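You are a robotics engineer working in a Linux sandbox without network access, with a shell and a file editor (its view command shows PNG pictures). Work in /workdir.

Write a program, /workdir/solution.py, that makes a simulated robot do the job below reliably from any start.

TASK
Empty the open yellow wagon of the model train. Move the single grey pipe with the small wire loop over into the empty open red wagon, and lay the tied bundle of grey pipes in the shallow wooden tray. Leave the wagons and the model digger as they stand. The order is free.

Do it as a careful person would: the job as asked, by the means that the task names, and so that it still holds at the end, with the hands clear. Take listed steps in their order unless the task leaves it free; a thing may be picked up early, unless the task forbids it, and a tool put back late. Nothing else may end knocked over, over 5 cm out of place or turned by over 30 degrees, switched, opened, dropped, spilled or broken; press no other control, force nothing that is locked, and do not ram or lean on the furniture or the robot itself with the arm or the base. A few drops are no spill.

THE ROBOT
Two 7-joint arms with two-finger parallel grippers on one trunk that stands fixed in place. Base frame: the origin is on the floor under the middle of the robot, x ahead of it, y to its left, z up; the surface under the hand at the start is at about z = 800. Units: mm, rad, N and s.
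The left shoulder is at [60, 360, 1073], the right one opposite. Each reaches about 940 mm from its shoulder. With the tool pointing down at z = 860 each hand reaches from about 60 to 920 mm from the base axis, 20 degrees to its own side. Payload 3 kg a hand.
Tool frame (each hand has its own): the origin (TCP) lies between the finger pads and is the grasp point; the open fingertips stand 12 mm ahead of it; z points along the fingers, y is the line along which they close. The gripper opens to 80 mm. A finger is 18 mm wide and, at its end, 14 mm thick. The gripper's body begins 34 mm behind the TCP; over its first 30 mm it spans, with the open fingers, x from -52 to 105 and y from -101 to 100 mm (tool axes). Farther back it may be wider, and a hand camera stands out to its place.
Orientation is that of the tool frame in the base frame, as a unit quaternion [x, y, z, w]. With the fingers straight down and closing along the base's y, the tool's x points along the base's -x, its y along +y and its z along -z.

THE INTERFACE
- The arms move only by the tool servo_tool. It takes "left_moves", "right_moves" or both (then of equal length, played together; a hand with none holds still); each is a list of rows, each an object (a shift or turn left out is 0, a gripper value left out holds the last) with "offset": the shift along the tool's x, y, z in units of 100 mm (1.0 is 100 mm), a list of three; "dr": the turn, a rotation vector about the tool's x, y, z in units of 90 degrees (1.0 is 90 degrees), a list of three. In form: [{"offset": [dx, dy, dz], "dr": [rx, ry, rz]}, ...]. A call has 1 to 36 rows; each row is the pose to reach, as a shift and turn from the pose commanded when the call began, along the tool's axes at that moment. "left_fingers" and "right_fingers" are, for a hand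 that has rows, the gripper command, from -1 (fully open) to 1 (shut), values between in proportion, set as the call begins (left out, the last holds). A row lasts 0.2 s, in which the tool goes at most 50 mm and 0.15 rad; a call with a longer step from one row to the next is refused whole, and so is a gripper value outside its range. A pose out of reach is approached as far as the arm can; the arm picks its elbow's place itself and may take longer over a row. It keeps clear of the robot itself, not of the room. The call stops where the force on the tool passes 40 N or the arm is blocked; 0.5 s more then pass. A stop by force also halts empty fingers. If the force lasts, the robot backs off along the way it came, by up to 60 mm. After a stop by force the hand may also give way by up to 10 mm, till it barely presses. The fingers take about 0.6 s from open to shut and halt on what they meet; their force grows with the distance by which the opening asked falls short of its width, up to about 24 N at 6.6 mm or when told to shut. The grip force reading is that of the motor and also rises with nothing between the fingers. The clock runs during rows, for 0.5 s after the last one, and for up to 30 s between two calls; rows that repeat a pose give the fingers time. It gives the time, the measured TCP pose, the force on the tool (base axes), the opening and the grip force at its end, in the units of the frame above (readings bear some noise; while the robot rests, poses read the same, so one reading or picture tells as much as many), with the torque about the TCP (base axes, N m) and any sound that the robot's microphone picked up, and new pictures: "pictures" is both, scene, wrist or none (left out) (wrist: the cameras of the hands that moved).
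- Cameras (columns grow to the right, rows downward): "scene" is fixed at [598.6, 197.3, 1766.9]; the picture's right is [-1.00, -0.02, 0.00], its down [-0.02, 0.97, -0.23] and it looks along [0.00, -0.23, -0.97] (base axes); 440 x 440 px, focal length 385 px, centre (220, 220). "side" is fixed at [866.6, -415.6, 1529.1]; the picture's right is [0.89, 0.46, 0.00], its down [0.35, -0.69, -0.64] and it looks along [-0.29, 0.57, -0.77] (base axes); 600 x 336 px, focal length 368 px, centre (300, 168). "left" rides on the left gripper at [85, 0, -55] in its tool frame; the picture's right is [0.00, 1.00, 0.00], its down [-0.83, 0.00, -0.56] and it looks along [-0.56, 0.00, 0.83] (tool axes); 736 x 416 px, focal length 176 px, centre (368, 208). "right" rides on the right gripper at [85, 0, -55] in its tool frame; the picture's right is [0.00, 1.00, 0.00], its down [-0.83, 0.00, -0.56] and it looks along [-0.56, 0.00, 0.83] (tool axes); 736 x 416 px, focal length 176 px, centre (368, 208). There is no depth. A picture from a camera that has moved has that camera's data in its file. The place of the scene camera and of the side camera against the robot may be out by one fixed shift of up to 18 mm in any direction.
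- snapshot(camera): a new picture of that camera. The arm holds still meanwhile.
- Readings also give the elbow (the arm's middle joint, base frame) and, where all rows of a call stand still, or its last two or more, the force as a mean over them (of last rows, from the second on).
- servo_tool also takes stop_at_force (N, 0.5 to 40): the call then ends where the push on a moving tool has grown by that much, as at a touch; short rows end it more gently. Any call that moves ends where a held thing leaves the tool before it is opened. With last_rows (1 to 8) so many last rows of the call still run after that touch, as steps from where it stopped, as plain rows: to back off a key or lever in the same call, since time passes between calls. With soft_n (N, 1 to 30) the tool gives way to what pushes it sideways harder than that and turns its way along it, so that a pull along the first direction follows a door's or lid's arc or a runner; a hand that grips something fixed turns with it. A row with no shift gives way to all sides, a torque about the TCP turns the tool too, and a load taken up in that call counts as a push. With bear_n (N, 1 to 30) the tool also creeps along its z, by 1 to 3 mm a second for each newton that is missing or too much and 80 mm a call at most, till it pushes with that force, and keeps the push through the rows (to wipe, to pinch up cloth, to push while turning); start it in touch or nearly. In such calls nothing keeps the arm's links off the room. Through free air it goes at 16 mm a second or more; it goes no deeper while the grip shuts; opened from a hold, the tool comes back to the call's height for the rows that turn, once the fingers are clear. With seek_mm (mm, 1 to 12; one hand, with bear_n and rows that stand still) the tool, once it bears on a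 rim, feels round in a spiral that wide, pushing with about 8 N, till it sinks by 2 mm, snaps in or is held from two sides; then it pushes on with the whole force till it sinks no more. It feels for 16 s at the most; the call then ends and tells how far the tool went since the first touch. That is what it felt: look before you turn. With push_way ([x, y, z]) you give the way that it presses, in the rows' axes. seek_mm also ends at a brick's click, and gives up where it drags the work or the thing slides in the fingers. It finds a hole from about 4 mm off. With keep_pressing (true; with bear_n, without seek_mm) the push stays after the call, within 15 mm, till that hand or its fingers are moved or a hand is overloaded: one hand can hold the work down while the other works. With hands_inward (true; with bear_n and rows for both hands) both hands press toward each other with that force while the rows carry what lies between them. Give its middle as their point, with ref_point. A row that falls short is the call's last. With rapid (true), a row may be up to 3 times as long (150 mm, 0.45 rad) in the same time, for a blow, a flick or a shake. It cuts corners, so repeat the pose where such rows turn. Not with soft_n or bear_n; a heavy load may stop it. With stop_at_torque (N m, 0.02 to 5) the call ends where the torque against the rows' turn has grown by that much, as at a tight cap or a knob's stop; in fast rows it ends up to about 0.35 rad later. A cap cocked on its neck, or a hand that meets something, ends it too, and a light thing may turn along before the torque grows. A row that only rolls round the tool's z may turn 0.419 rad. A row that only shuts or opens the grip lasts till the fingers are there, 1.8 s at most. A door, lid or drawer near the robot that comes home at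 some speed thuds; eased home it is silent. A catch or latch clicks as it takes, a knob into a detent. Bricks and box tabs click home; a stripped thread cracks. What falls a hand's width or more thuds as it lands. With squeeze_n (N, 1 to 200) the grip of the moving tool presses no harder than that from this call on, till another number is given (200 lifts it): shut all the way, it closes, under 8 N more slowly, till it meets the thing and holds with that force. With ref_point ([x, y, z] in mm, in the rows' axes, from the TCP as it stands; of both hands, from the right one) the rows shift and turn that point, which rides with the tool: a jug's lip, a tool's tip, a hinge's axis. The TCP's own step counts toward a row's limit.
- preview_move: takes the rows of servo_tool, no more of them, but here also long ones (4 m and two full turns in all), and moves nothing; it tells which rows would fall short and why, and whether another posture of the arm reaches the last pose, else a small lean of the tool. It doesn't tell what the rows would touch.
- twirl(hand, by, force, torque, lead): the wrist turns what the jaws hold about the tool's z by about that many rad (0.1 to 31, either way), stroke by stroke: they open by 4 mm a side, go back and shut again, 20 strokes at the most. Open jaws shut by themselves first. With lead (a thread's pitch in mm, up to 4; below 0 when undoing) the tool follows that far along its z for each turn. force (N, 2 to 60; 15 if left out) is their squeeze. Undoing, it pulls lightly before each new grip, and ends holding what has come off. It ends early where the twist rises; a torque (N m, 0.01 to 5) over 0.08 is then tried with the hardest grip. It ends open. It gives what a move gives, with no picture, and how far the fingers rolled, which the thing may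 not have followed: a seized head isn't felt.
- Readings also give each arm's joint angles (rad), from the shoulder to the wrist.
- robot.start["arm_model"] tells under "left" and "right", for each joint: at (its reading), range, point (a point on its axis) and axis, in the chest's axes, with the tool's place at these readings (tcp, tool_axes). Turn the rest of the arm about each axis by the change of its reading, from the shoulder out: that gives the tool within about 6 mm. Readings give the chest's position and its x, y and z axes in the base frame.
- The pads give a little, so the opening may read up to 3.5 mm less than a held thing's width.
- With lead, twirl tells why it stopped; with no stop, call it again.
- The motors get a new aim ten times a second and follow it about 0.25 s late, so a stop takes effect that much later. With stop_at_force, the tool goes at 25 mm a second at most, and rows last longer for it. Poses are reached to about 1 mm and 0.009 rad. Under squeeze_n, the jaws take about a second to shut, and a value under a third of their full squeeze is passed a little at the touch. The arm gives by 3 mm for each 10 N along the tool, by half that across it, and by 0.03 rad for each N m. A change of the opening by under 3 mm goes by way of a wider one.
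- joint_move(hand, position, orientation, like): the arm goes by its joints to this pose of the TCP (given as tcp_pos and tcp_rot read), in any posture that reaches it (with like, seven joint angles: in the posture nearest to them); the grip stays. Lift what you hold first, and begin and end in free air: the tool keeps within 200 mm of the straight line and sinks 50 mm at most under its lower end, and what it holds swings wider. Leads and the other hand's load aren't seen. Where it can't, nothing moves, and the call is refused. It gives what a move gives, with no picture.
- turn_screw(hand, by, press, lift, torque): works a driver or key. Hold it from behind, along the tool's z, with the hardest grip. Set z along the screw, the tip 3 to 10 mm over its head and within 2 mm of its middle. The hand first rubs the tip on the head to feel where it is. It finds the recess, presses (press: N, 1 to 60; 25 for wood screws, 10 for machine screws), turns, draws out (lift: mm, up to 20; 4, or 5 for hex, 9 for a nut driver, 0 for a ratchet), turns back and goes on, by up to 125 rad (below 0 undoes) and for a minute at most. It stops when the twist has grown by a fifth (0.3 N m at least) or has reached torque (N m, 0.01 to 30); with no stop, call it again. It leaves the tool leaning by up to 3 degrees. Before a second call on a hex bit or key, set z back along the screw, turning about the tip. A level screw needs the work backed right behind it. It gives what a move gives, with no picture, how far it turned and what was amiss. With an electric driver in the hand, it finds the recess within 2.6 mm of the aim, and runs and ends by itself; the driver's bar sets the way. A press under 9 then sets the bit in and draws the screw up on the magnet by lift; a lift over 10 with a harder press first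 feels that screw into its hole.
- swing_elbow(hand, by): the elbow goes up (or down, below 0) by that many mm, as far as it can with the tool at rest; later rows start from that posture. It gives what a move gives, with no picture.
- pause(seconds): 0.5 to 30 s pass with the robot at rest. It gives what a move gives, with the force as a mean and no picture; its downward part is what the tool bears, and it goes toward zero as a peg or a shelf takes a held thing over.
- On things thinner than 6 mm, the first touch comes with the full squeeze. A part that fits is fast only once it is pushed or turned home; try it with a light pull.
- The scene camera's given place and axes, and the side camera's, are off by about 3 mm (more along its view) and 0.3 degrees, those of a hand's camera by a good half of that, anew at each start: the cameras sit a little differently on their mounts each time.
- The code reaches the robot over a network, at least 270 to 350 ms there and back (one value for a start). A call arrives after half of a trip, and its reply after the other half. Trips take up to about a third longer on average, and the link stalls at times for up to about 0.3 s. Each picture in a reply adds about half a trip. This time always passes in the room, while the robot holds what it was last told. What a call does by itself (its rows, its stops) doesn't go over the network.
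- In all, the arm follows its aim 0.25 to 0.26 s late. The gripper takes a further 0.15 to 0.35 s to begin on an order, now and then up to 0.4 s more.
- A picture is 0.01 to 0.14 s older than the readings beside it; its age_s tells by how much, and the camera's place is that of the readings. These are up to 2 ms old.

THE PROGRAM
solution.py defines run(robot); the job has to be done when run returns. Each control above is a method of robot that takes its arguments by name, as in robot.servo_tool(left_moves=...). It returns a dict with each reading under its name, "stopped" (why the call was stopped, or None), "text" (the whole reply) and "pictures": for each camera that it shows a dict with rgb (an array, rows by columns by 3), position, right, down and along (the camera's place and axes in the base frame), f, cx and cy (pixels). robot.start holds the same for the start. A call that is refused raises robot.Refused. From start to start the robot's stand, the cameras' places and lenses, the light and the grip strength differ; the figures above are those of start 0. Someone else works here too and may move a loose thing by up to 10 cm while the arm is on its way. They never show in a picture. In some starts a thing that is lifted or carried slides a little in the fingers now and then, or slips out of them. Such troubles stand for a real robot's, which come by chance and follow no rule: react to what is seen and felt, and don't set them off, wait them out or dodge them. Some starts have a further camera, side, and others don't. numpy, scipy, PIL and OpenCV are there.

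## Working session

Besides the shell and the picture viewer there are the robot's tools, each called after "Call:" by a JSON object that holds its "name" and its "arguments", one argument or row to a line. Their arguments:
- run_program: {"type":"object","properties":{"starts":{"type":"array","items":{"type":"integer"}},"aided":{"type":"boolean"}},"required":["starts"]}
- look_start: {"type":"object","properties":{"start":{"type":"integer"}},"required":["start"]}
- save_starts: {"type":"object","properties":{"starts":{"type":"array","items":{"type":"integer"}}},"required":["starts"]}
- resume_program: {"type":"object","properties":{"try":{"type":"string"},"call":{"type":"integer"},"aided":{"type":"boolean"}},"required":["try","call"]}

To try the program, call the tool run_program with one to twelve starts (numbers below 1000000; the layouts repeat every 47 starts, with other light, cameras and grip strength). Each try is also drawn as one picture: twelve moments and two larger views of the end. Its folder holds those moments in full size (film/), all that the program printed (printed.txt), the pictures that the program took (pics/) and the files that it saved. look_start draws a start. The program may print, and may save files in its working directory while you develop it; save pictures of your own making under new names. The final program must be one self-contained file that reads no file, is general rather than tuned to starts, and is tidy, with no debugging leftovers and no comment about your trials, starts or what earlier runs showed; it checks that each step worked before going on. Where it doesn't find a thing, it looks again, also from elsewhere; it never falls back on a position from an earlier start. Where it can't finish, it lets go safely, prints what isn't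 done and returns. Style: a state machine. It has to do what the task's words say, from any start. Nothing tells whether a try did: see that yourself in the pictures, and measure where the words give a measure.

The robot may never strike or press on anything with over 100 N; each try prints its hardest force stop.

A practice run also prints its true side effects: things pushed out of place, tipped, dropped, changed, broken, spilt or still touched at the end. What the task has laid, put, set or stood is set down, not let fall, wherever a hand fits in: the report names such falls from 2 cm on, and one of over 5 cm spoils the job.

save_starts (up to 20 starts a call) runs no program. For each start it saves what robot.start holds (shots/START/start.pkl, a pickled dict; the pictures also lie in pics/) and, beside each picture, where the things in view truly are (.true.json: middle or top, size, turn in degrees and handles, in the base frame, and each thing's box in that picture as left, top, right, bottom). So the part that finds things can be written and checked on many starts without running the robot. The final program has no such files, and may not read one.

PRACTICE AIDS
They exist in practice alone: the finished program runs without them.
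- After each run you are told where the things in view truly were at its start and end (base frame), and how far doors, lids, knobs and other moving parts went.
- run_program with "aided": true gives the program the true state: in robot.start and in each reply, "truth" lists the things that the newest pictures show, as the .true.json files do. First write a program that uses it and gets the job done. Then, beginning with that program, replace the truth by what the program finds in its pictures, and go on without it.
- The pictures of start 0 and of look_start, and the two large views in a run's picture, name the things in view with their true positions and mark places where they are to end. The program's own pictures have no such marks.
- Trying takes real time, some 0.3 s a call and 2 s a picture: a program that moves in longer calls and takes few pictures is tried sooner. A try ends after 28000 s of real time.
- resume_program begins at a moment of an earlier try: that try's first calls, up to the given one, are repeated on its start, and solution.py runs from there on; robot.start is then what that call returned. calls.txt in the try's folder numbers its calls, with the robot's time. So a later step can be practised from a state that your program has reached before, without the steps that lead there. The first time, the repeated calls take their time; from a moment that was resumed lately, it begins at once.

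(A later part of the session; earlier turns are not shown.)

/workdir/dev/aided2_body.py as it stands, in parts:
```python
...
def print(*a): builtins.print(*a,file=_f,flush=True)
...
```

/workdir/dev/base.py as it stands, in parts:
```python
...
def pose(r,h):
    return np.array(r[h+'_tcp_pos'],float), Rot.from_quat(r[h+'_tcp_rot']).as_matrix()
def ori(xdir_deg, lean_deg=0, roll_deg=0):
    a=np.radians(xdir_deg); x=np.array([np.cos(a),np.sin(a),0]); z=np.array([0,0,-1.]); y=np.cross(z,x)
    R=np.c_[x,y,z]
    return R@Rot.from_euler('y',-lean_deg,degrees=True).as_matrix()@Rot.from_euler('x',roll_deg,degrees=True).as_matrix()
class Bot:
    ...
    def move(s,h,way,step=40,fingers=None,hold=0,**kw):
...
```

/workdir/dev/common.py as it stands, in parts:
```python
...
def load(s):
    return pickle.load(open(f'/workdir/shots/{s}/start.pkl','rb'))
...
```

View /workdir/dev/m0.png

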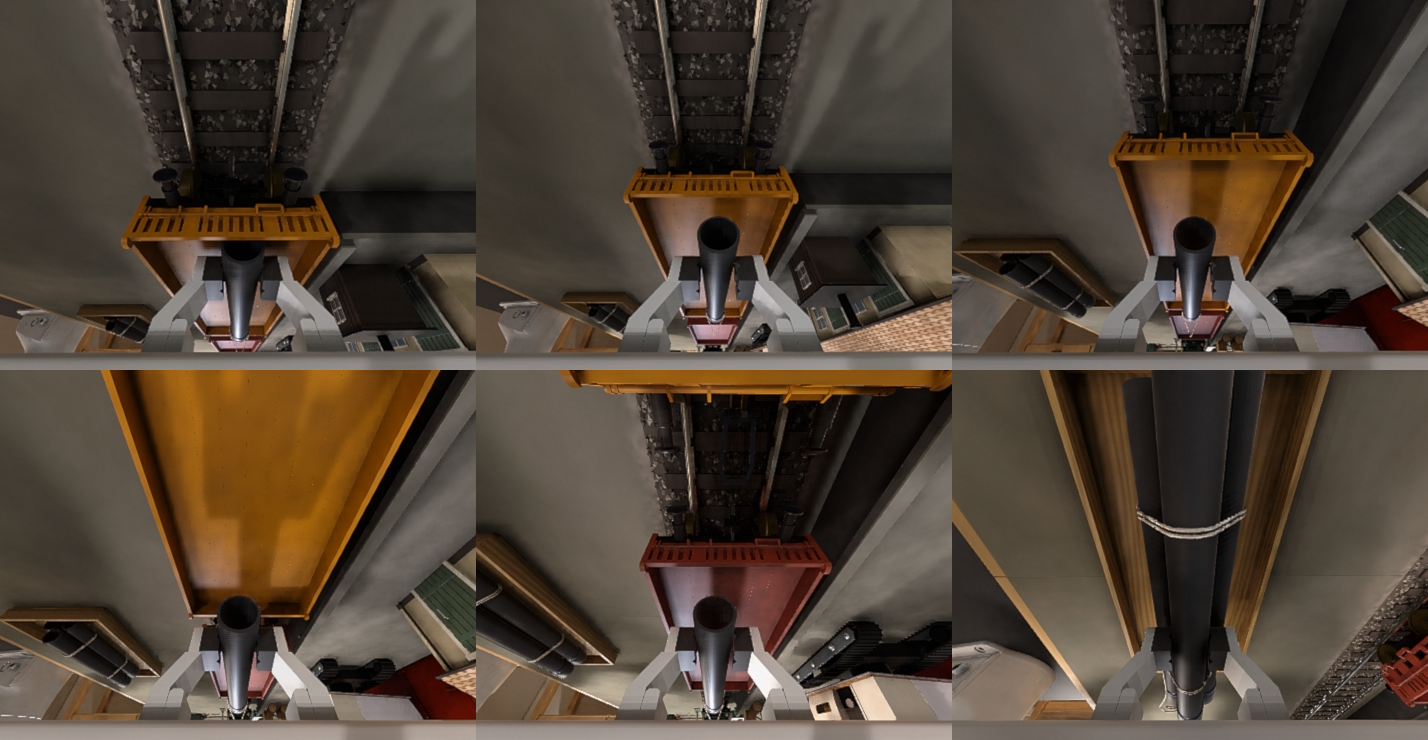

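```bash
cd /workdir; ls; ls dev runs | head -80; cat dev/base.py; cat dev/common.py; cat dev/mont.py
```

```text
dev
pics
runs
shots
solution.py
start0
dev:
aided1.py
aided2_body.py
base.py
colstat.py
common.py
ev.py
m0.png
m1.png
m2.png
mont.py
z.png

runs:
003_start0
004_start0
005_start1
005_start10
005_start11
005_start12
005_start2
005_start3
005_start4
005_start5
005_start6
005_start7
005_start8
005_start9
006_start10
006_start11
006_start13
006_start14
006_start15
006_start16
006_start2
006_start3
006_start4
006_start5
006_start7
006_start8
import numpy as np, pickle
from scipy.spatial.transform import Rotation as Rot
def pose(r,h):
    return np.array(r[h+'_tcp_pos'],float), Rot.from_quat(r[h+'_tcp_rot']).as_matrix()
def ori(xdir_deg, lean_deg=0, roll_deg=0):
    a=np.radians(xdir_deg); x=np.array([np.cos(a),np.sin(a),0]); z=np.array([0,0,-1.]); y=np.cross(z,x)
    R=np.c_[x,y,z]
    return R@Rot.from_euler('y',-lean_deg,degrees=True).as_matrix()@Rot.from_euler('x',roll_deg,degrees=True).as_matrix()
class Bot:
    def __init__(s,robot):
        s.r=robot; s.last=robot.start; s.log=[]
    def rows(s,h,way,step=40,astep=0.13):
        p0,R0=pose(s.last,h); out=[]; p,R=p0,R0
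        for q,Q in way:
            q=np.array(q,float); Q=R if Q is None else Q
            w=Rot.from_matrix(R.T@Q).as_rotvec()
            n=max(1,int(np.ceil(max(np.linalg.norm(q-p)/step,np.linalg.norm(w)/astep))))
            for i in range(1,n+1):
                out.append((p+(q-p)*i/n, R@Rot.from_rotvec(w*i/n).as_matrix()))
            p,R=q,Q
        return [dict(offset=list(map(float,R0.T@(p-p0)/100)),dr=list(map(float,Rot.from_matrix(R0.T@R).as_rotvec()/(np.pi/2)))) for p,R in out]
    def move(s,h,way,step=40,fingers=None,hold=0,**kw):
        rows=s.rows(h,way,step)
        rows+= [rows[-1]]*hold
        a={h+'_moves':rows}
        if fingers is not None: a[h+'_fingers']=fingers
        s.last=s.r.servo_tool(**a,**kw)
        r=s.last
        print(h,'t',r['time'],'pos',r[h+'_tcp_pos'],'want',np.round(way[-1][0],1),'F',r[h+'_ft_force'],'T',r[h+'_ft_torque'],'open',r[h+'_opening'],r[h+'_finger_force'],'stop',r['stopped'],'q',r[h+'_joint angles'])
        return r
    def settle(s,h,p,R,**kw):
        return s.move(h,[(p,R)],hold=1,**kw)
def grip(mm): return float(np.clip(1-mm/40,-1,1))
import pickle, json, glob, numpy as np
def load(s):
    return pickle.load(open(f'/workdir/shots/{s}/start.pkl','rb'))
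def truth(s):
    out={}
    for f in sorted(glob.glob(f'/workdir/shots/{s}/pics/*.true.json')):
        for t in json.load(open(f))['things']:
            key=t['name']+('_top' if 'top' in t else '')
            out.setdefault(key,t)
    return out
from PIL import Image
import cv2
def pic(path):
    p=json.load(open(path+'.json'))
    for k in ('position','right','down','along'): p[k]=np.array(p[k],float)
    p['rgb']=np.array(Image.open(path+'.png').convert('RGB'))
    return p
def proj(p,X):
    d=np.asarray(X,float)-p['position']; z=d@p['along']
    return np.stack([p['cx']+p['f']*(d@p['right'])/z, p['cy']+p['f']*(d@p['down'])/z],-1), z
def plane(p,o,a,b,na,nb,res,off=-0.5):
    i,j=np.meshgrid(np.arange(int(na/res))*res,np.arange(int(nb/res))*res)
    X=np.array(o,float)+i[...,None]*np.array(a,float)+j[...,None]*np.array(b,float)
    uv,z=proj(p,X); uv=uv+off; uv[z<1]=-10
    return cv2.remap(p['rgb'],uv[...,0].astype('f4'),uv[...,1].astype('f4'),cv2.INTER_CUBIC)
def grid(im,o,a,b,res,step=20):
    im=im.copy(); ia=int(np.argmax(np.abs(a))); ib=int(np.argmax(np.abs(b)))
    for ax,(idx,d) in enumerate(((ia,a[ia]),(ib,b[ib]))):
        n=im.shape[1-ax]
        lo,hi=sorted((o[idx],o[idx]+d*n*res))
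        for v in np.arange(np.ceil(lo/step)*step,hi,step):
            k=int(round((v-o[idx])/d/res))
            ov=im.copy()
            if ax==0: cv2.line(ov,(k,0),(k,im.shape[0]),(0,255,255),1)
            else: cv2.line(ov,(0,k),(im.shape[1],k),(0,255,255),1)
            im=cv2.addWeighted(im,.7,ov,.3,0)
            cv2.putText(im,str(int(v)),(k+1,10) if ax==0 else (0,k-1),0,.35,(255,255,0),1)
    return im
import sys
from PIL import Image, ImageDraw
out=sys.argv[1]; cols=int(sys.argv[2]); sc=float(sys.argv[3]); fs=sys.argv[4:]
ims=[Image.open(f).convert('RGB') for f in fs]
ims=[i.resize((int(i.width*sc),int(i.height*sc)),Image.LANCZOS) for i in ims]
w=max(i.width for i in ims); h=max(i.height for i in ims)
M=Image.new('RGB',(w*cols,h*((len(ims)+cols-1)//cols)))
for k,i in enumerate(ims):
    ImageDraw.Draw(i).text((3,3),'/'.join(fs[k].split('/')[-3:]),fill=(0,255,255))
    M.paste(i,(w*(k%cols),h*(k//cols)))
M.save(out)
```

```bash
cd /workdir; cat dev/aided2_body.py; cat dev/ev.py; ls runs/006_start2; cat start0/pics/000_left.json
```

```text
import builtins
_f=open('out.txt','w')
def print(*a): builtins.print(*a,file=_f,flush=True)
K={}
def upd(r):
    for t in r.get('truth') or []:
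        n=t['name']
        if 'top' in t: t=dict(t,centre=t['top'],tilt=0,foot_top_z=0); n+=' top'
        if 'size' in t and 'centre' in t:
            if n in K and (np.linalg.norm(np.array(K[n]['centre'])-t['centre'])>1.5 or abs(K[n]['tilt']-t['tilt'])>1): print('   TRUTH',n,t['centre'],t['yaw'],t['tilt'],t['foot_top_z'],'rel',np.round(np.array(t['centre'])-r['left_tcp_pos']))
            K[n]=t
C=lambda n: np.array(K[n]['centre'])
PIPE='pipe with the small wire loop'; BUN='tied bundle of pipes'; TRAY='pipe tray top'; RED='red wagon bed top'
def run(robot):
    b=Bot(robot); upd(robot.start); LOG=[]
    def mv(way,h='left',tag='',**kw):
        r=b.move(h,way,**kw)
        if r.get('pictures'):
            upd(r); r['tag']=tag; LOG.append(r); pickle.dump(LOG,open('log.pkl','wb'))
        return r
    held=lambda: b.last['left_opening']>10
    p,_=pose(b.last,'right')
    mv([((400,p[1],1100),ori(180)),((400,-480,1100),ori(180))],h='right')
    mv([((450,150,1100),ori(180))],pictures='both',tag='S0',hold=1)
    w=C(RED); x0=w[0]
    for k,dy in enumerate((40,100,200,280)):
        mv([((x0-170,w[1]+dy,1050),ori(180,5))],pictures='wrist',tag=f'S{k+1}',hold=1)
    for attempt in range(3):
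        c=C(BUN); R=ori(90)
        mv([((c[0]-45,c[1],1010),R)],pictures='wrist',tag='BA',hold=1,fingers=-1)
        mv([((c[0]+35,c[1],1010),R)],pictures='wrist',tag='BB',hold=1)
        c=C(BUN)
        mv([((c[0],c[1],935),R)],pictures='wrist',fingers=grip(36),tag='BC',hold=1)
        c=C(BUN)
        if abs(c[2]-872)>3: print('ODD'); return
        mv([((c[0],c[1],905),R)],hold=1)
        mv([((c[0],c[1],887),R)],stop_at_force=3,hold=1)
        mv([((c[0],c[1],887),R)],fingers=1,hold=4,pictures='wrist',tag='Bgrip')
        mv([((c[0],c[1],915),R)],step=8,pictures='wrist',tag='Blift',hold=1)
        t=C(TRAY)
        if held(): mv([((c[0]-100,c[1],915),R),((t[0],t[1]+150,885),R)],step=25,pictures='wrist',tag='Bcarry',hold=1)
        t=C(TRAY)
        if held(): mv([((t[0],t[1],875),R)],step=25,pictures='wrist',tag='Bover',hold=1)
        if held(): mv([((t[0],t[1],830),R)],stop_at_force=2.5,pictures='wrist',tag='Bdown')
        if held(): break
        print('SLIP bundle')
        p,_=pose(b.last,'left'); mv([((p[0],p[1],1000),R)],pictures='both',fingers=-1,tag='Bslip',hold=3)
    p,_=pose(b.last,'left')
    mv([(p,R)],fingers=grip(30),hold=3,pictures='wrist',tag='Bopen')
    mv([(p+[0,0,30],R),(p+[0,30,140],R)],pictures='wrist',tag='Bafter',step=20,hold=1)
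    for attempt in range(3):
        c=C(PIPE)
        mv([((t[0],c[1],1000),ori(90)),((c[0]-45,c[1],1000),ori(90))],pictures='wrist',tag='PA',fingers=-1,hold=1)
        mv([((c[0]+25,c[1],1000),ori(90))],pictures='wrist',tag='PB',hold=1)
        c=C(PIPE); y=c[1]+72; x=c[0]-.5; R=ori(90,12)
        if K[PIPE]['foot_top_z'][0]<849 or K[PIPE]['tilt']%180 in range(3,3) or c[1]<w[1]+290: print('ODD'); return
        mv([((x,y-20,920),ori(90))],pictures='wrist',fingers=grip(30),hold=1,tag='PC')
        mv([((x,y,895),R)],hold=1)
        mv([((x,y,878),R)],stop_at_force=3,hold=1)
        mv([((x0+2,y,878),R)],stop_at_force=3,hold=1,pictures='wrist',tag='Pnudged')
        mv([((x0+5,y,868),R)],stop_at_force=3,hold=1)
        p,_=pose(b.last,'left')
        mv([(p,R)],fingers=1,hold=4,pictures='wrist',tag='Pgrip')
        mv([(p+[0,0,28],R)],step=8,pictures='wrist',tag='Plift',hold=1)
        w=C(RED)
        if held(): mv([((w[0]-8,w[1]+200,896),R)],step=25,pictures='wrist',tag='Pcarry',hold=1)
        w=C(RED)
        if held(): mv([((w[0]-8,w[1]+82,890),R)],step=20,pictures='wrist',tag='Pover',hold=1)
        if held(): mv([((w[0]-8,w[1]+82,860),R)],stop_at_force=2.5,pictures='wrist',tag='Pdown')
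        if held(): break
        print('SLIP pipe')
        p,_=pose(b.last,'left'); mv([(p+[0,5,25],R),((p[0],max(p[1],w[1]+180),1000),R)],pictures='both',tag='Pslip',hold=3)
    p,_=pose(b.last,'left')
    mv([(p,R)],fingers=grip(30),hold=3)
    mv([(p+[0,5,25],R),(p+[0,70,90],R)],step=20,pictures='wrist',tag='Pafter',fingers=None,hold=1)
    mv([((x0-170,w[1]+100,1050),ori(180,5))],pictures='both',fingers=-1,tag='end',hold=1)
import sys,pickle,numpy as np
for run in sys.argv[1:]:
    print('==',run)
    L=pickle.load(open(run+'/log.pkl','rb'))
    for r in L:
        if r['tag'][0] not in 'BP' or r['tag'] in('BA','BB','PB','Bafter','Bopen','BC','PC'): continue
        n='tied bundle of pipes' if r['tag'][0]=='B' else 'pipe with the small wire loop'
        t=[t for t in r['truth'] if t['name']==n]
        print(f"{r['time']:5.1f} {r['tag']:8s}",np.round(r['left_tcp_pos']).astype(int),r['left_opening'],(np.round(np.array(t[0]['centre'])-r['left_tcp_pos']).astype(int),t[0]['yaw'],t[0]['tilt'],t[0]['foot_top_z']) if t else '-',(r['stopped'] or '')[28:52])
calls.txt
film
film.png
log.pkl
out.txt
pics
printed.txt
solution.py
{"position": [462.3, 330.2, 1114.8], "right": [-0.0005, 1.0, 0.0006], "down": [0.827, 0.0001, 0.5621], "along": [0.5621, 0.0007, -0.827], "f": 176.4, "cx": 368.0, "cy": 208.0, "age_s": 0.049}
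```

```bash
cd /workdir; cat > dev/dump.py <<'E'
import sys,pickle,numpy as np
from PIL import Image, ImageDraw
def logs(run): return pickle.load(open(f'/workdir/runs/{run}/log.pkl','rb'))
if __name__=='__main__':
    run=sys.argv[1]; tags=sys.argv[2].split(','); sc=float(sys.argv[3]); cols=int(sys.argv[4])
    L=logs(run); ims=[]
    for r in L:
        if r['tag'] in tags:
            im=Image.fromarray(r['pictures']['left']['rgb']); im=im.resize((int(736*sc),int(416*sc)),Image.LANCZOS)
            ImageDraw.Draw(im).text((3,3),r['tag'],fill=(0,255,255)); ims.append(im)
    w,h=ims[0].size
    M=Image.new('RGB',(w*cols,h*((len(ims)+cols-1)//cols)))
    for k,i in enumerate(ims): M.paste(i,(w*(k%cols),h*(k//cols)))
    M.save('/workdir/dev/m0.png')
E
python3 dev/dump.py 006_start2 S0,S2,S4,BA,BC,PA,PC,Pover 1 2
```

```text
(no output)
```

View /workdir/dev/m0.png

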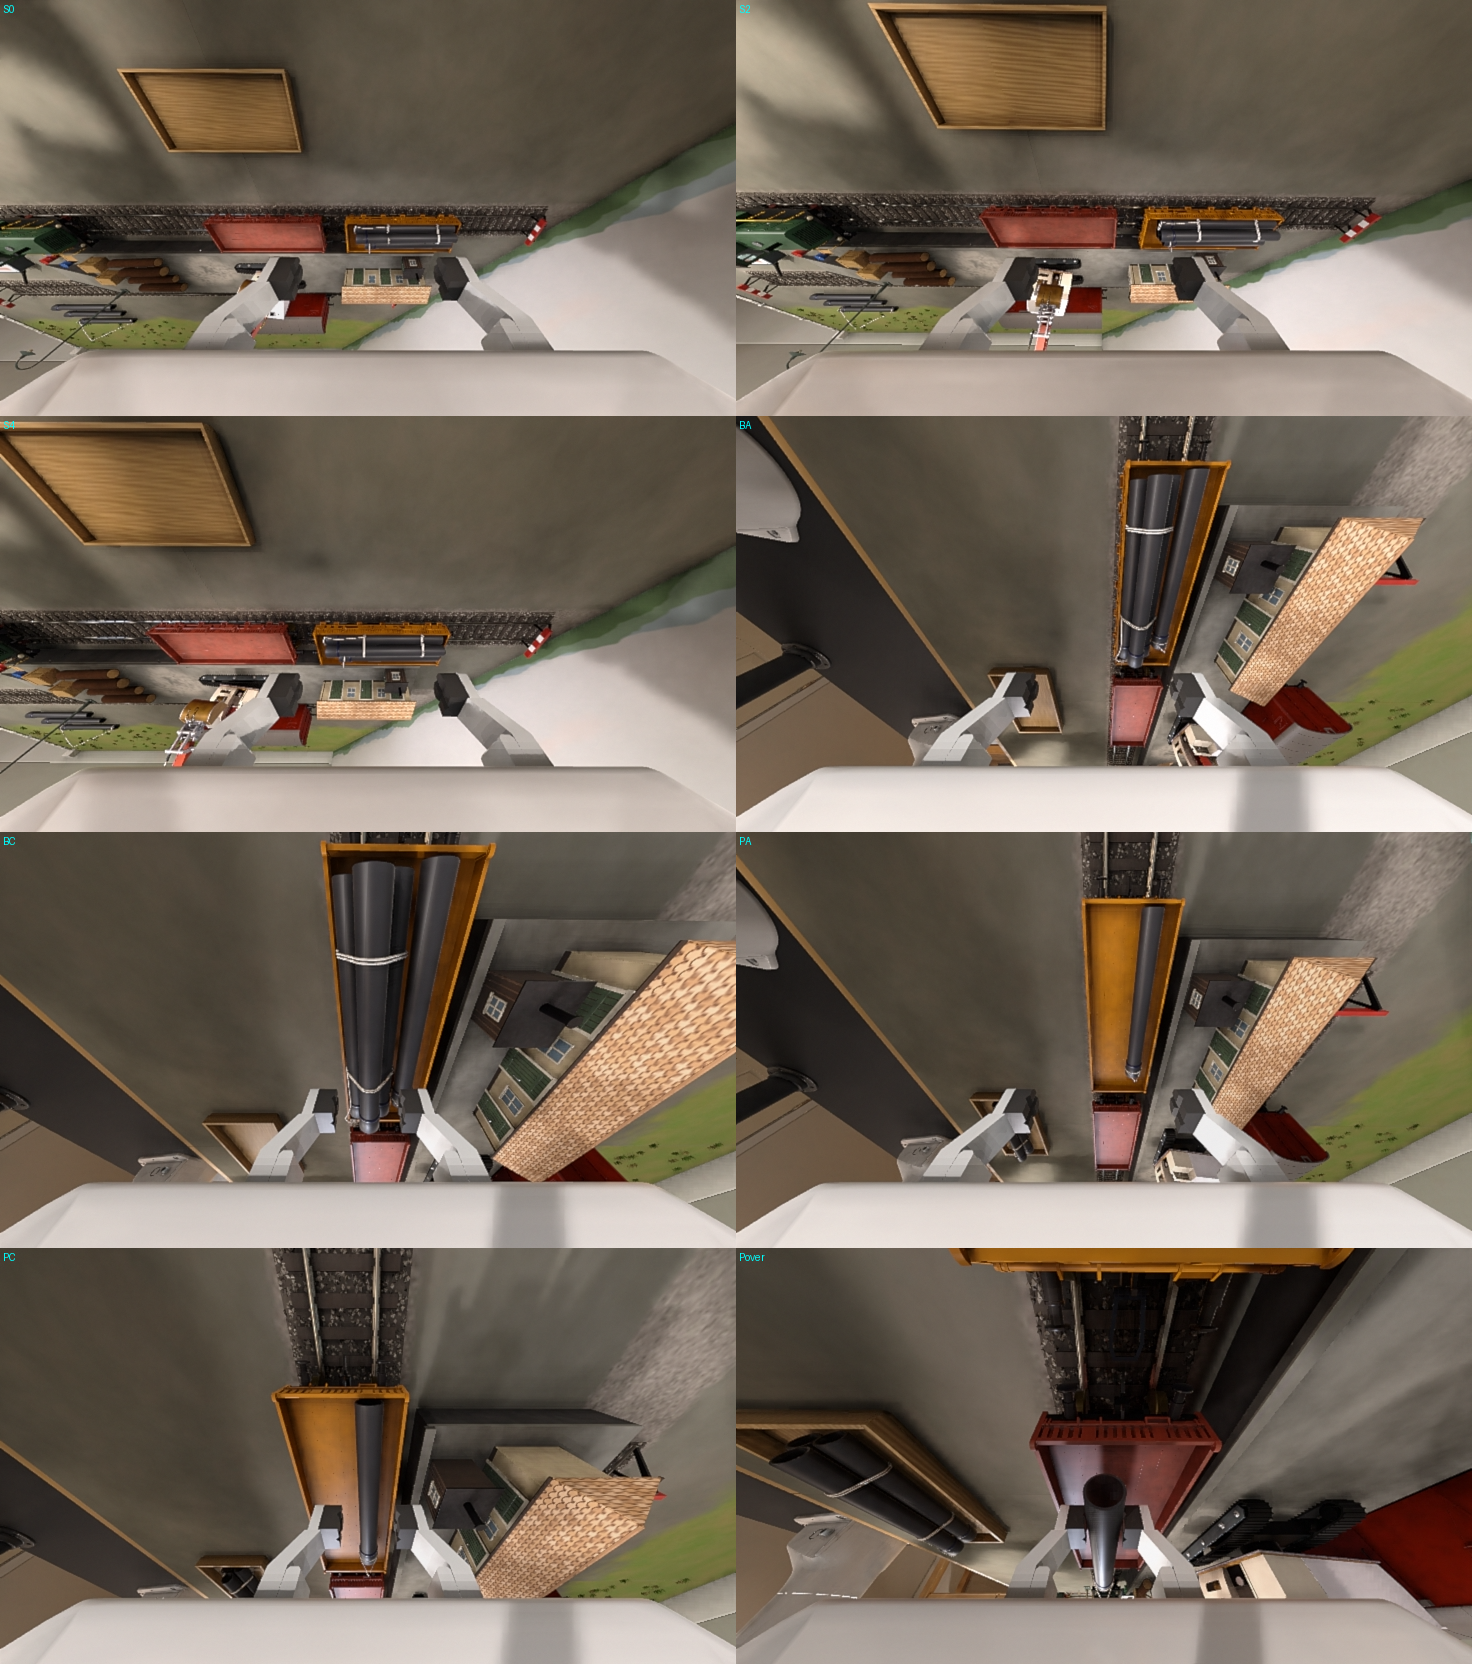

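View /workdir/start0/pics/000_scene.png

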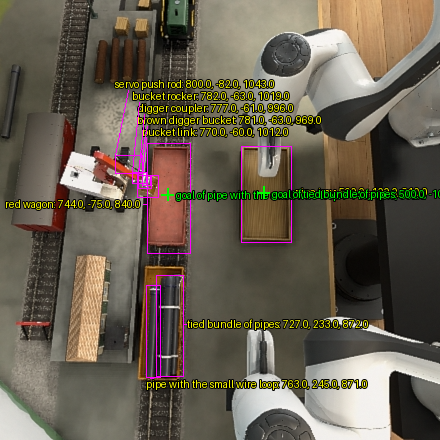

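```bash
cd /workdir; python3 - <<'E'
import sys; sys.path.insert(0,'dev')
from dump import *
ims=[]
for run,idx in (('006_start7',[-1,-2]),('006_start14',[-1,-2]),('006_start10',[-1,-2])):
    L=logs(run); print(run,[r['tag'] for r in L])
    for i in idx:
        r=L[i]; im=Image.fromarray(r['pictures']['left']['rgb']); ImageDraw.Draw(im).text((3,3),run+r['tag'],fill=(0,255,255)); ims.append(im)
        print([ (t['name'][:8],t['centre'],t['yaw'],t['tilt']) for t in r['truth'] if 'pipe' in t['name'] and 'centre' in t])
M=Image.new('RGB',(736*2,416*3))
for k,i in enumerate(ims): M.paste(i,(736*(k%2),416*(k//2)))
M.save('dev/m0.png')
print(L[-1]['truth'][0])
E
cat runs/006_start2/calls.txt | cut -c1-110 | head -50
```

```text
006_start7 ['S0', 'S1', 'S2', 'S3', 'S4', 'BA', 'BB', 'BC', 'Bgrip', 'Blift', 'Bcarry', 'Bslip', 'BA', 'BB', 'BC']
[('pipe wit', [763.0, 195.0, 871.0], -89.0, 0), ('tied bun', [543.0, 184.0, 816.0], -90.0, 125), ('pipe tra', [500.0, -150.0, 810.0], -90.0, 0)]
[('pipe wit', [763.0, 195.0, 871.0], -89.0, 0), ('tied bun', [543.0, 184.0, 816.0], -90.0, 125)]
006_start14 ['S0', 'S1', 'S2', 'S3', 'S4', 'BA', 'BB', 'BC', 'Bgrip', 'Blift', 'Bcarry', 'Bslip', 'BA', 'BB', 'BC']
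[('pipe wit', [663.0, 245.0, 871.0], -90.0, 0), ('tied bun', [564.0, 237.0, 820.0], -92.0, 0)]
[('pipe wit', [663.0, 245.0, 871.0], -90.0, 0), ('tied bun', [564.0, 237.0, 820.0], -92.0, 0)]
006_start10 ['S0', 'S1', 'S2', 'S3', 'S4', 'BA', 'BB', 'BC', 'Bgrip', 'Blift', 'Bcarry', 'Bover', 'Bdown', 'Bopen', 'Bafter', 'PA', 'PB', 'PC', 'Pnudged', 'Pgrip', 'Plift', 'Pcarry', 'Pslip', 'PA', 'PB']
[('pipe wit', [692.0, 96.0, 879.0], -90.0, 4), ('tied bun', [451.0, -149.0, 824.0], -90.0, 0)]
[('pipe wit', [692.0, 96.0, 879.0], -90.0, 4), ('tied bun', [451.0, -149.0, 824.0], -90.0, 0)]
{'name': 'pipe with the small wire loop', 'centre': [692.0, 96.0, 879.0], 'size': [200.0, 24.0, 39.0], 'yaw': -90.0, 'tilt': 4, 'foot_top_z': [851.0, 906.0]}
1 3.3 s servo_tool
2 7.1 s servo_tool
3 9.4 s servo_tool
4 11.0 s servo_tool
5 12.8 s servo_tool
6 14.3 s servo_tool
7 18.1 s servo_tool
8 19.9 s servo_tool
9 21.7 s servo_tool
10 23.1 s servo_tool
11 24.7 s servo_tool
12 26.5 s servo_tool
13 28.5 s servo_tool
14 32.5 s servo_tool
15 35.1 s servo_tool
16 37.8 s servo_tool
17 39.6 s servo_tool
18 42.4 s servo_tool
19 46.4 s servo_tool
20 47.9 s servo_tool
21 49.7 s servo_tool
22 51.3 s servo_tool
23 53.0 s servo_tool
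24 54.6 s servo_tool
25 56.2 s servo_tool
26 58.0 s servo_tool
27 60.0 s servo_tool
28 62.8 s servo_tool
29 65.2 s servo_tool
30 67.3 s servo_tool
31 69.1 s servo_tool
32 71.5 s servo_tool
33 75.3 s servo_tool
```

View /workdir/dev/m0.png

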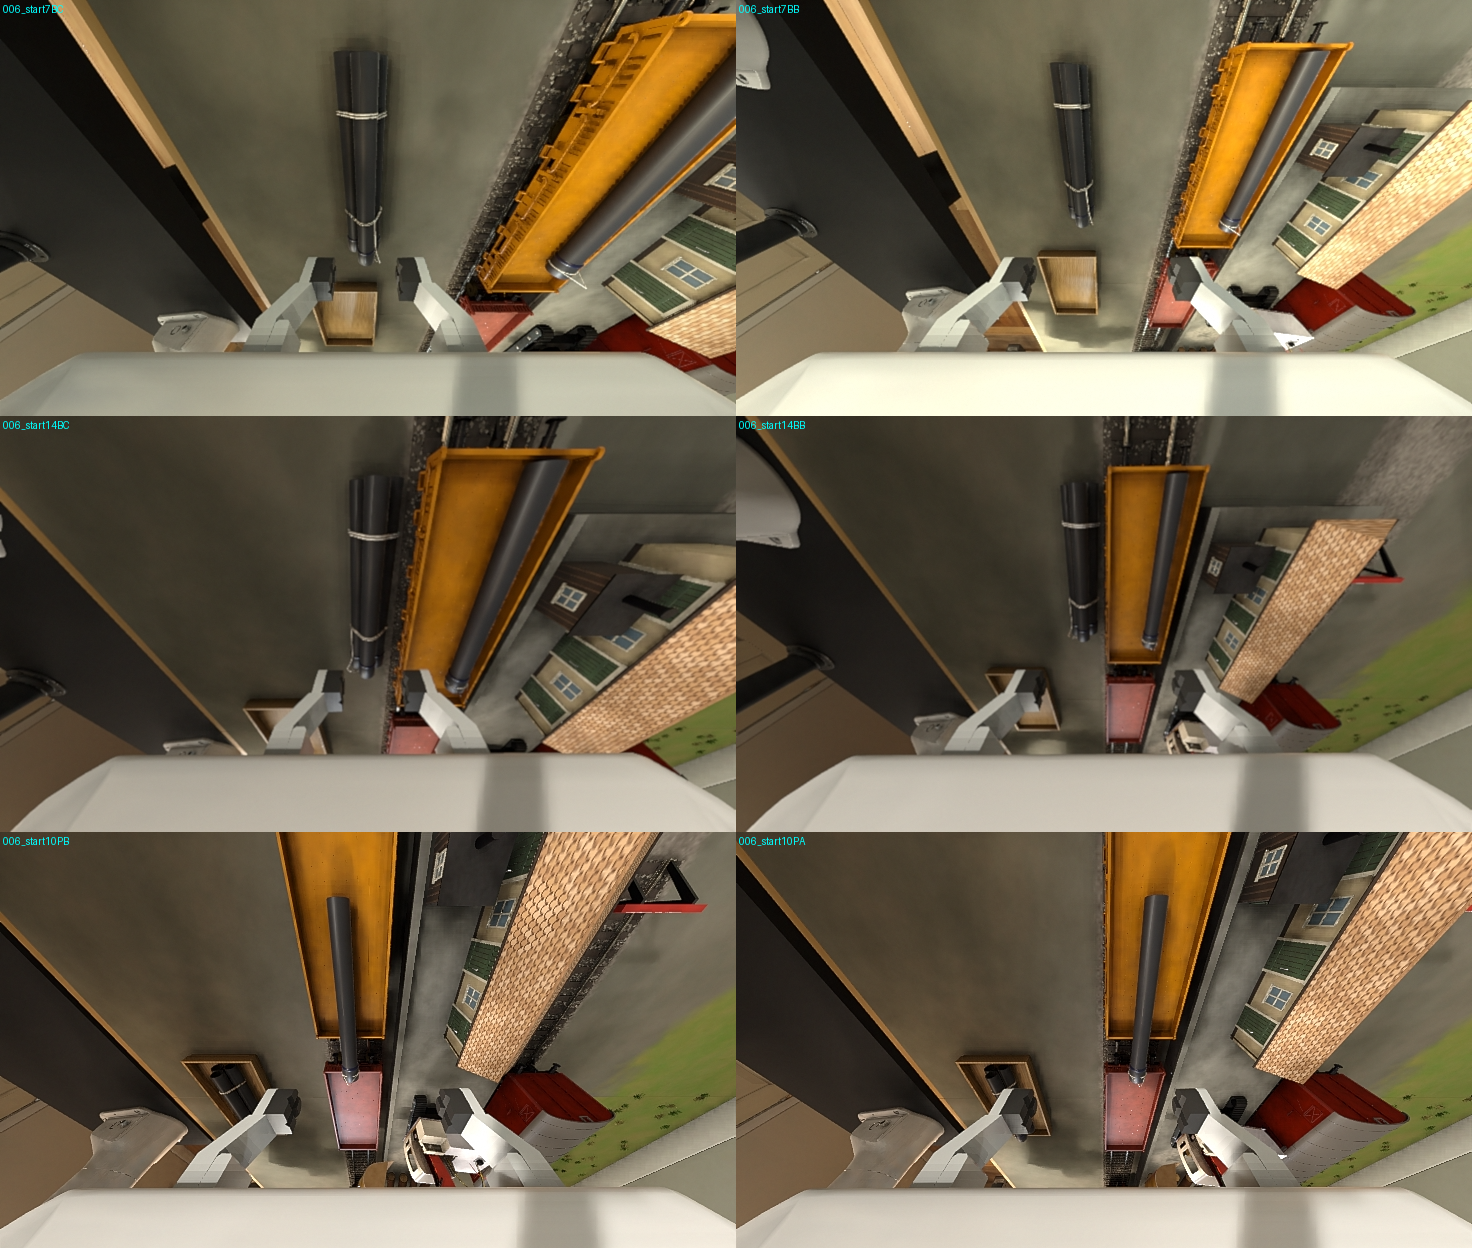

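```bash
cd /workdir; cat > dev/roll_body.py <<'E'
import builtins
_f=open('out.txt','w')
def print(*a): builtins.print(*a,file=_f,flush=True)
PIPE='pipe with the small wire loop'
def run(robot):
    b=Bot(robot); LOG=[]
    def mv(way,h='left',tag='',**kw):
        r=b.move(h,way,**kw)
        if r.get('pictures'):
            r['tag']=tag; LOG.append(r); pickle.dump(LOG,open('log.pkl','wb'))
            builtins.print(tag,[(t['centre'],t['yaw'],t['tilt']) for t in r['truth'] if t['name']==PIPE])
        return r
    p,R=pose(b.last,'left')
    mv([(p+[0,0,25],R)],hold=1,pictures='wrist',tag='a')
    mv([(p+[0,0,25],R)],hold=4,fingers=1)
    mv([(p+[0,0,5],R)],stop_at_force=2)
    q,_=pose(b.last,'left')
    mv([(q+[-14,0,0],R)],step=3,pictures='wrist',tag='b')
    mv([(q+[-14,0,10],R),(q+[-7,0,10],R)],hold=1)
    mv([(q+[-7,0,-5],R)],stop_at_force=2)
    q2,_=pose(b.last,'left')
    mv([(q2+[-14,0,0],R)],step=3,pictures='wrist',tag='c')
    mv([(q2+[-14,5,25],R),(q2+[0,70,90],R)],step=20,pictures='wrist',tag='Pafter',hold=1)
    mv([((p[0]-170,p[1],1050),ori(180,5))],pictures='both',fingers=-1,tag='end',hold=1)
E
cat dev/base.py dev/roll_body.py > solution.py
```

```text
(no output)
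```

Call:
{"name": "resume_program", "arguments": {
  "try": "006_start2",
  "call": 31,
  "aided": true
}}

```text
start 2: the program ran to its end; ended at 87 s after 9 calls; force stops 0; side effects: none; picture: runs/007_start2/film.png
truly, at the start (base frame, mm): pipe with the small wire loop middle [663.0, 245.0, 871.0], turned -90.0 degrees; red wagon bed top [644.0, -76.0, 852.0], turned -90.0 degrees; tied bundle of pipes middle [627.0, 233.0, 872.0], turned -90.0 degrees; pipe tray top [400.0, -100.0, 803.0], turned -90.0 degrees; servo push rod middle [700.0, -82.0, 1043.0], turned to 0.0 degrees (shut 0.0, open 80.0); servo horn middle [721.0, -86.0, 1061.0], turned to -0.0 degrees (shut 0.0, open 80.0); digger stick middle [721.0, -73.0, 1053.0], turned to -0.0 degrees (shut 0.0, open 28.0); bucket rocker middle [682.0, -63.0, 1019.0], turned to -0.0 degrees (shut 0.0, open 80.0); bucket link middle [670.0, -60.0, 1012.0], turned to 0.0 degrees (shut 0.0, open 80.0); digger coupler middle [677.0, -61.0, 996.0], turned to -0.0 degrees (shut 0.0, open 22.0); lifting hook middle [658.0, -57.0, 983.0], turned to -0.0 degrees (shut 0.0, open 70.0); brown digger bucket middle [681.0, -63.0, 969.0], turned -117.0 degrees; digger boom middle [767.0, -84.0, 991.0], turned to 20.0 degrees (shut 0.0, open 24.0); red wagon coupling loop middle [644.0, -221.0, 833.0], turned to -0.0 degrees (shut 0.0, open 50.0); red wagon first wheelset middle [644.0, -191.0, 823.0], turned to 0.0 degrees (shut 0.0, open 360.0); red wagon second wheelset middle [644.0, -138.0, 823.0], turned to 0.0 degrees (shut 0.0, open 360.0)
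truly, at the end (base frame, mm): pipe with the small wire loop middle [621.0, -67.0, 869.0], turned -90.0 degrees; red wagon bed top [644.0, -78.0, 852.0], turned -90.0 degrees; tied bundle of pipes middle [399.0, -100.0, 824.0], turned -90.0 degrees; pipe tray top [400.0, -100.0, 803.0], turned -90.0 degrees; bucket link middle [670.0, -60.0, 1012.0], turned to 0.0 degrees (shut 0.0, open 80.0); digger coupler middle [677.0, -61.0, 996.0], turned to -0.0 degrees (shut 0.0, open 22.0); bucket rocker middle [682.0, -63.0, 1019.0], turned to -0.0 degrees (shut 0.0, open 80.0); brown digger bucket middle [681.0, -63.0, 969.0], turned -117.0 degrees; servo push rod middle [700.0, -82.0, 1043.0], turned to 0.0 degrees (shut 0.0, open 80.0); digger stick middle [721.0, -73.0, 1053.0], turned to -0.0 degrees (shut 0.0, open 28.0); pipe tray middle [400.0, -100.0, 810.0], turned -90.0 degrees; red wagon middle [644.0, -77.0, 840.0], turned -90.0 degrees; red wagon fourth wheelset middle [644.0, 36.0, 823.0], turned to 7.6 degrees (shut 0.0, open 360.0); yellow wagon coupling loop middle [644.0, 82.0, 833.0], turned to -0.0 degrees (shut 0.0, open 50.0); yellow wagon first wheelset middle [644.0, 113.0, 823.0], turned to -2.0 degrees (shut 0.0, open 360.0); digger boom middle [767.0, -84.0, 991.0], turned to 20.0 degrees (shut 0.0, open 24.0)
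truly, parts that move: servo push rod turns from 0 (shut) to 80 (open) degrees: 0 at the start, 0 to 0 on the way, 0 at the end; servo horn turns from 0 (shut) to 80 (open) degrees: -0 at the start, -0 to -0 on the way, -0 at the end; digger stick turns from 0 (shut) to 28 (open) degrees: -0 at the start, -0 to -0 on the way, -0 at the end; bucket rocker turns from 0 (shut) to 80 (open) degrees: -0 at the start, -0 to -0 on the way, -0 at the end; bucket link turns from 0 (shut) to 80 (open) degrees: 0 at the start, 0 to 0 on the way, 0 at the end; digger coupler turns from 0 (shut) to 22 (open) degrees: -0 at the start, -0 to -0 on the way, -0 at the end; lifting hook turns from 0 (shut) to 70 (open) degrees: -0 at the start, -0 to -0 on the way, -0 at the end; digger boom turns from 0 (shut) to 24 (open) degrees: 20 at the start, 20 to 20 on the way, 20 at the end
a [([634.0, -65.0, 871.0], -90.0, 0)]
b [([622.0, -67.0, 869.0], -90.0, 35)]
c [([621.0, -67.0, 869.0], -90.0, 36)]
Pafter [([621.0, -67.0, 869.0], -90.0, 36)]
end [([621.0, -67.0, 869.0], -90.0, 36)]
```

```bash
cd /workdir; python3 - <<'E'
s=open('dev/roll_body.py').read()
s=s.replace("mv([(q+[-14,0,0],R)],step=3,pictures='wrist',tag='b')","mv([(q+[14,0,0],R)],step=3,pictures='wrist',tag='b')")
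s=s.replace("mv([(q+[-14,0,10],R),(q+[-7,0,10],R)],hold=1)","mv([(q+[14,0,10],R),(q+[7,0,10],R)],hold=1)")
s=s.replace("mv([(q+[-7,0,-5],R)]","mv([(q+[7,0,-5],R)]")
s=s.replace("mv([(q2+[-14,0,0],R)]","mv([(q2+[14,0,0],R)]").replace("q2+[-14,5,25]","q2+[14,5,25]")
open('dev/roll_body.py','w').write(s)
E
cat dev/base.py dev/roll_body.py > solution.py
```

```text
(no output)
```

Call:
{"name": "resume_program", "arguments": {
  "try": "006_start2",
  "call": 31,
  "aided": true
}}

```text
start 2: the program ran to its end; ended at 87 s after 9 calls; force stops 0; side effects: none; picture: runs/008_start2/film.png
truly, at the start (base frame, mm): pipe with the small wire loop middle [663.0, 245.0, 871.0], turned -90.0 degrees; red wagon bed top [644.0, -76.0, 852.0], turned -90.0 degrees; tied bundle of pipes middle [627.0, 233.0, 872.0], turned -90.0 degrees; pipe tray top [400.0, -100.0, 803.0], turned -90.0 degrees; servo push rod middle [700.0, -82.0, 1043.0], turned to 0.0 degrees (shut 0.0, open 80.0); servo horn middle [721.0, -86.0, 1061.0], turned to -0.0 degrees (shut 0.0, open 80.0); digger stick middle [721.0, -73.0, 1053.0], turned to -0.0 degrees (shut 0.0, open 28.0); bucket rocker middle [682.0, -63.0, 1019.0], turned to -0.0 degrees (shut 0.0, open 80.0); bucket link middle [670.0, -60.0, 1012.0], turned to 0.0 degrees (shut 0.0, open 80.0); digger coupler middle [677.0, -61.0, 996.0], turned to -0.0 degrees (shut 0.0, open 22.0); lifting hook middle [658.0, -57.0, 983.0], turned to -0.0 degrees (shut 0.0, open 70.0); brown digger bucket middle [681.0, -63.0, 969.0], turned -117.0 degrees; digger boom middle [767.0, -84.0, 991.0], turned to 20.0 degrees (shut 0.0, open 24.0); red wagon coupling loop middle [644.0, -221.0, 833.0], turned to -0.0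 degrees (shut 0.0, open 50.0); red wagon first wheelset middle [644.0, -191.0, 823.0], turned to 0.0 degrees (shut 0.0, open 360.0); red wagon second wheelset middle [644.0, -138.0, 823.0], turned to 0.0 degrees (shut 0.0, open 360.0)
truly, at the end (base frame, mm): pipe with the small wire loop middle [639.0, -65.0, 871.0], turned -91.0 degrees; red wagon bed top [644.0, -76.0, 852.0], turned -90.0 degrees; tied bundle of pipes middle [399.0, -100.0, 824.0], turned -90.0 degrees; pipe tray top [400.0, -100.0, 803.0], turned -90.0 degrees; bucket link middle [670.0, -60.0, 1012.0], turned to 0.0 degrees (shut 0.0, open 80.0); digger coupler middle [677.0, -61.0, 996.0], turned to -0.0 degrees (shut 0.0, open 22.0); bucket rocker middle [682.0, -63.0, 1019.0], turned to -0.0 degrees (shut 0.0, open 80.0); brown digger bucket middle [681.0, -63.0, 969.0], turned -117.0 degrees; servo push rod middle [700.0, -82.0, 1043.0], turned to 0.0 degrees (shut 0.0, open 80.0); digger stick middle [721.0, -73.0, 1053.0], turned to -0.0 degrees (shut 0.0, open 28.0); pipe tray middle [400.0, -100.0, 810.0], turned -90.0 degrees; red wagon middle [644.0, -75.0, 840.0], turned -90.0 degrees; red wagon fourth wheelset middle [644.0, 38.0, 823.0], turned to -1.5 degrees (shut 0.0, open 360.0); yellow wagon coupling loop middle [644.0, 82.0, 833.0], turned to -0.0 degrees (shut 0.0, open 50.0); yellow wagon first wheelset middle [644.0, 113.0, 823.0], turned to -2.0 degrees (shut 0.0, open 360.0); digger boom middle [767.0, -84.0, 991.0], turned to 20.0 degrees (shut 0.0, open 24.0)
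truly, parts that move: servo push rod turns from 0 (shut) to 80 (open) degrees: 0 at the start, 0 to 0 on the way, 0 at the end; servo horn turns from 0 (shut) to 80 (open) degrees: -0 at the start, -0 to -0 on the way, -0 at the end; digger stick turns from 0 (shut) to 28 (open) degrees: -0 at the start, -0 to -0 on the way, -0 at the end; bucket rocker turns from 0 (shut) to 80 (open) degrees: -0 at the start, -0 to -0 on the way, -0 at the end; bucket link turns from 0 (shut) to 80 (open) degrees: 0 at the start, 0 to 0 on the way, 0 at the end; digger coupler turns from 0 (shut) to 22 (open) degrees: -0 at the start, -0 to -0 on the way, -0 at the end; lifting hook turns from 0 (shut) to 70 (open) degrees: -0 at the start, -0 to -0 on the way, -0 at the end; digger boom turns from 0 (shut) to 24 (open) degrees: 20 at the start, 20 to 20 on the way, 20 at the end
a [([634.0, -65.0, 871.0], -90.0, 0)]
b [([637.0, -66.0, 871.0], -91.0, 0)]
c [([639.0, -66.0, 871.0], -91.0, 1)]
Pafter [([639.0, -65.0, 871.0], -91.0, 0)]
end [([639.0, -65.0, 871.0], -91.0, 0)]
```

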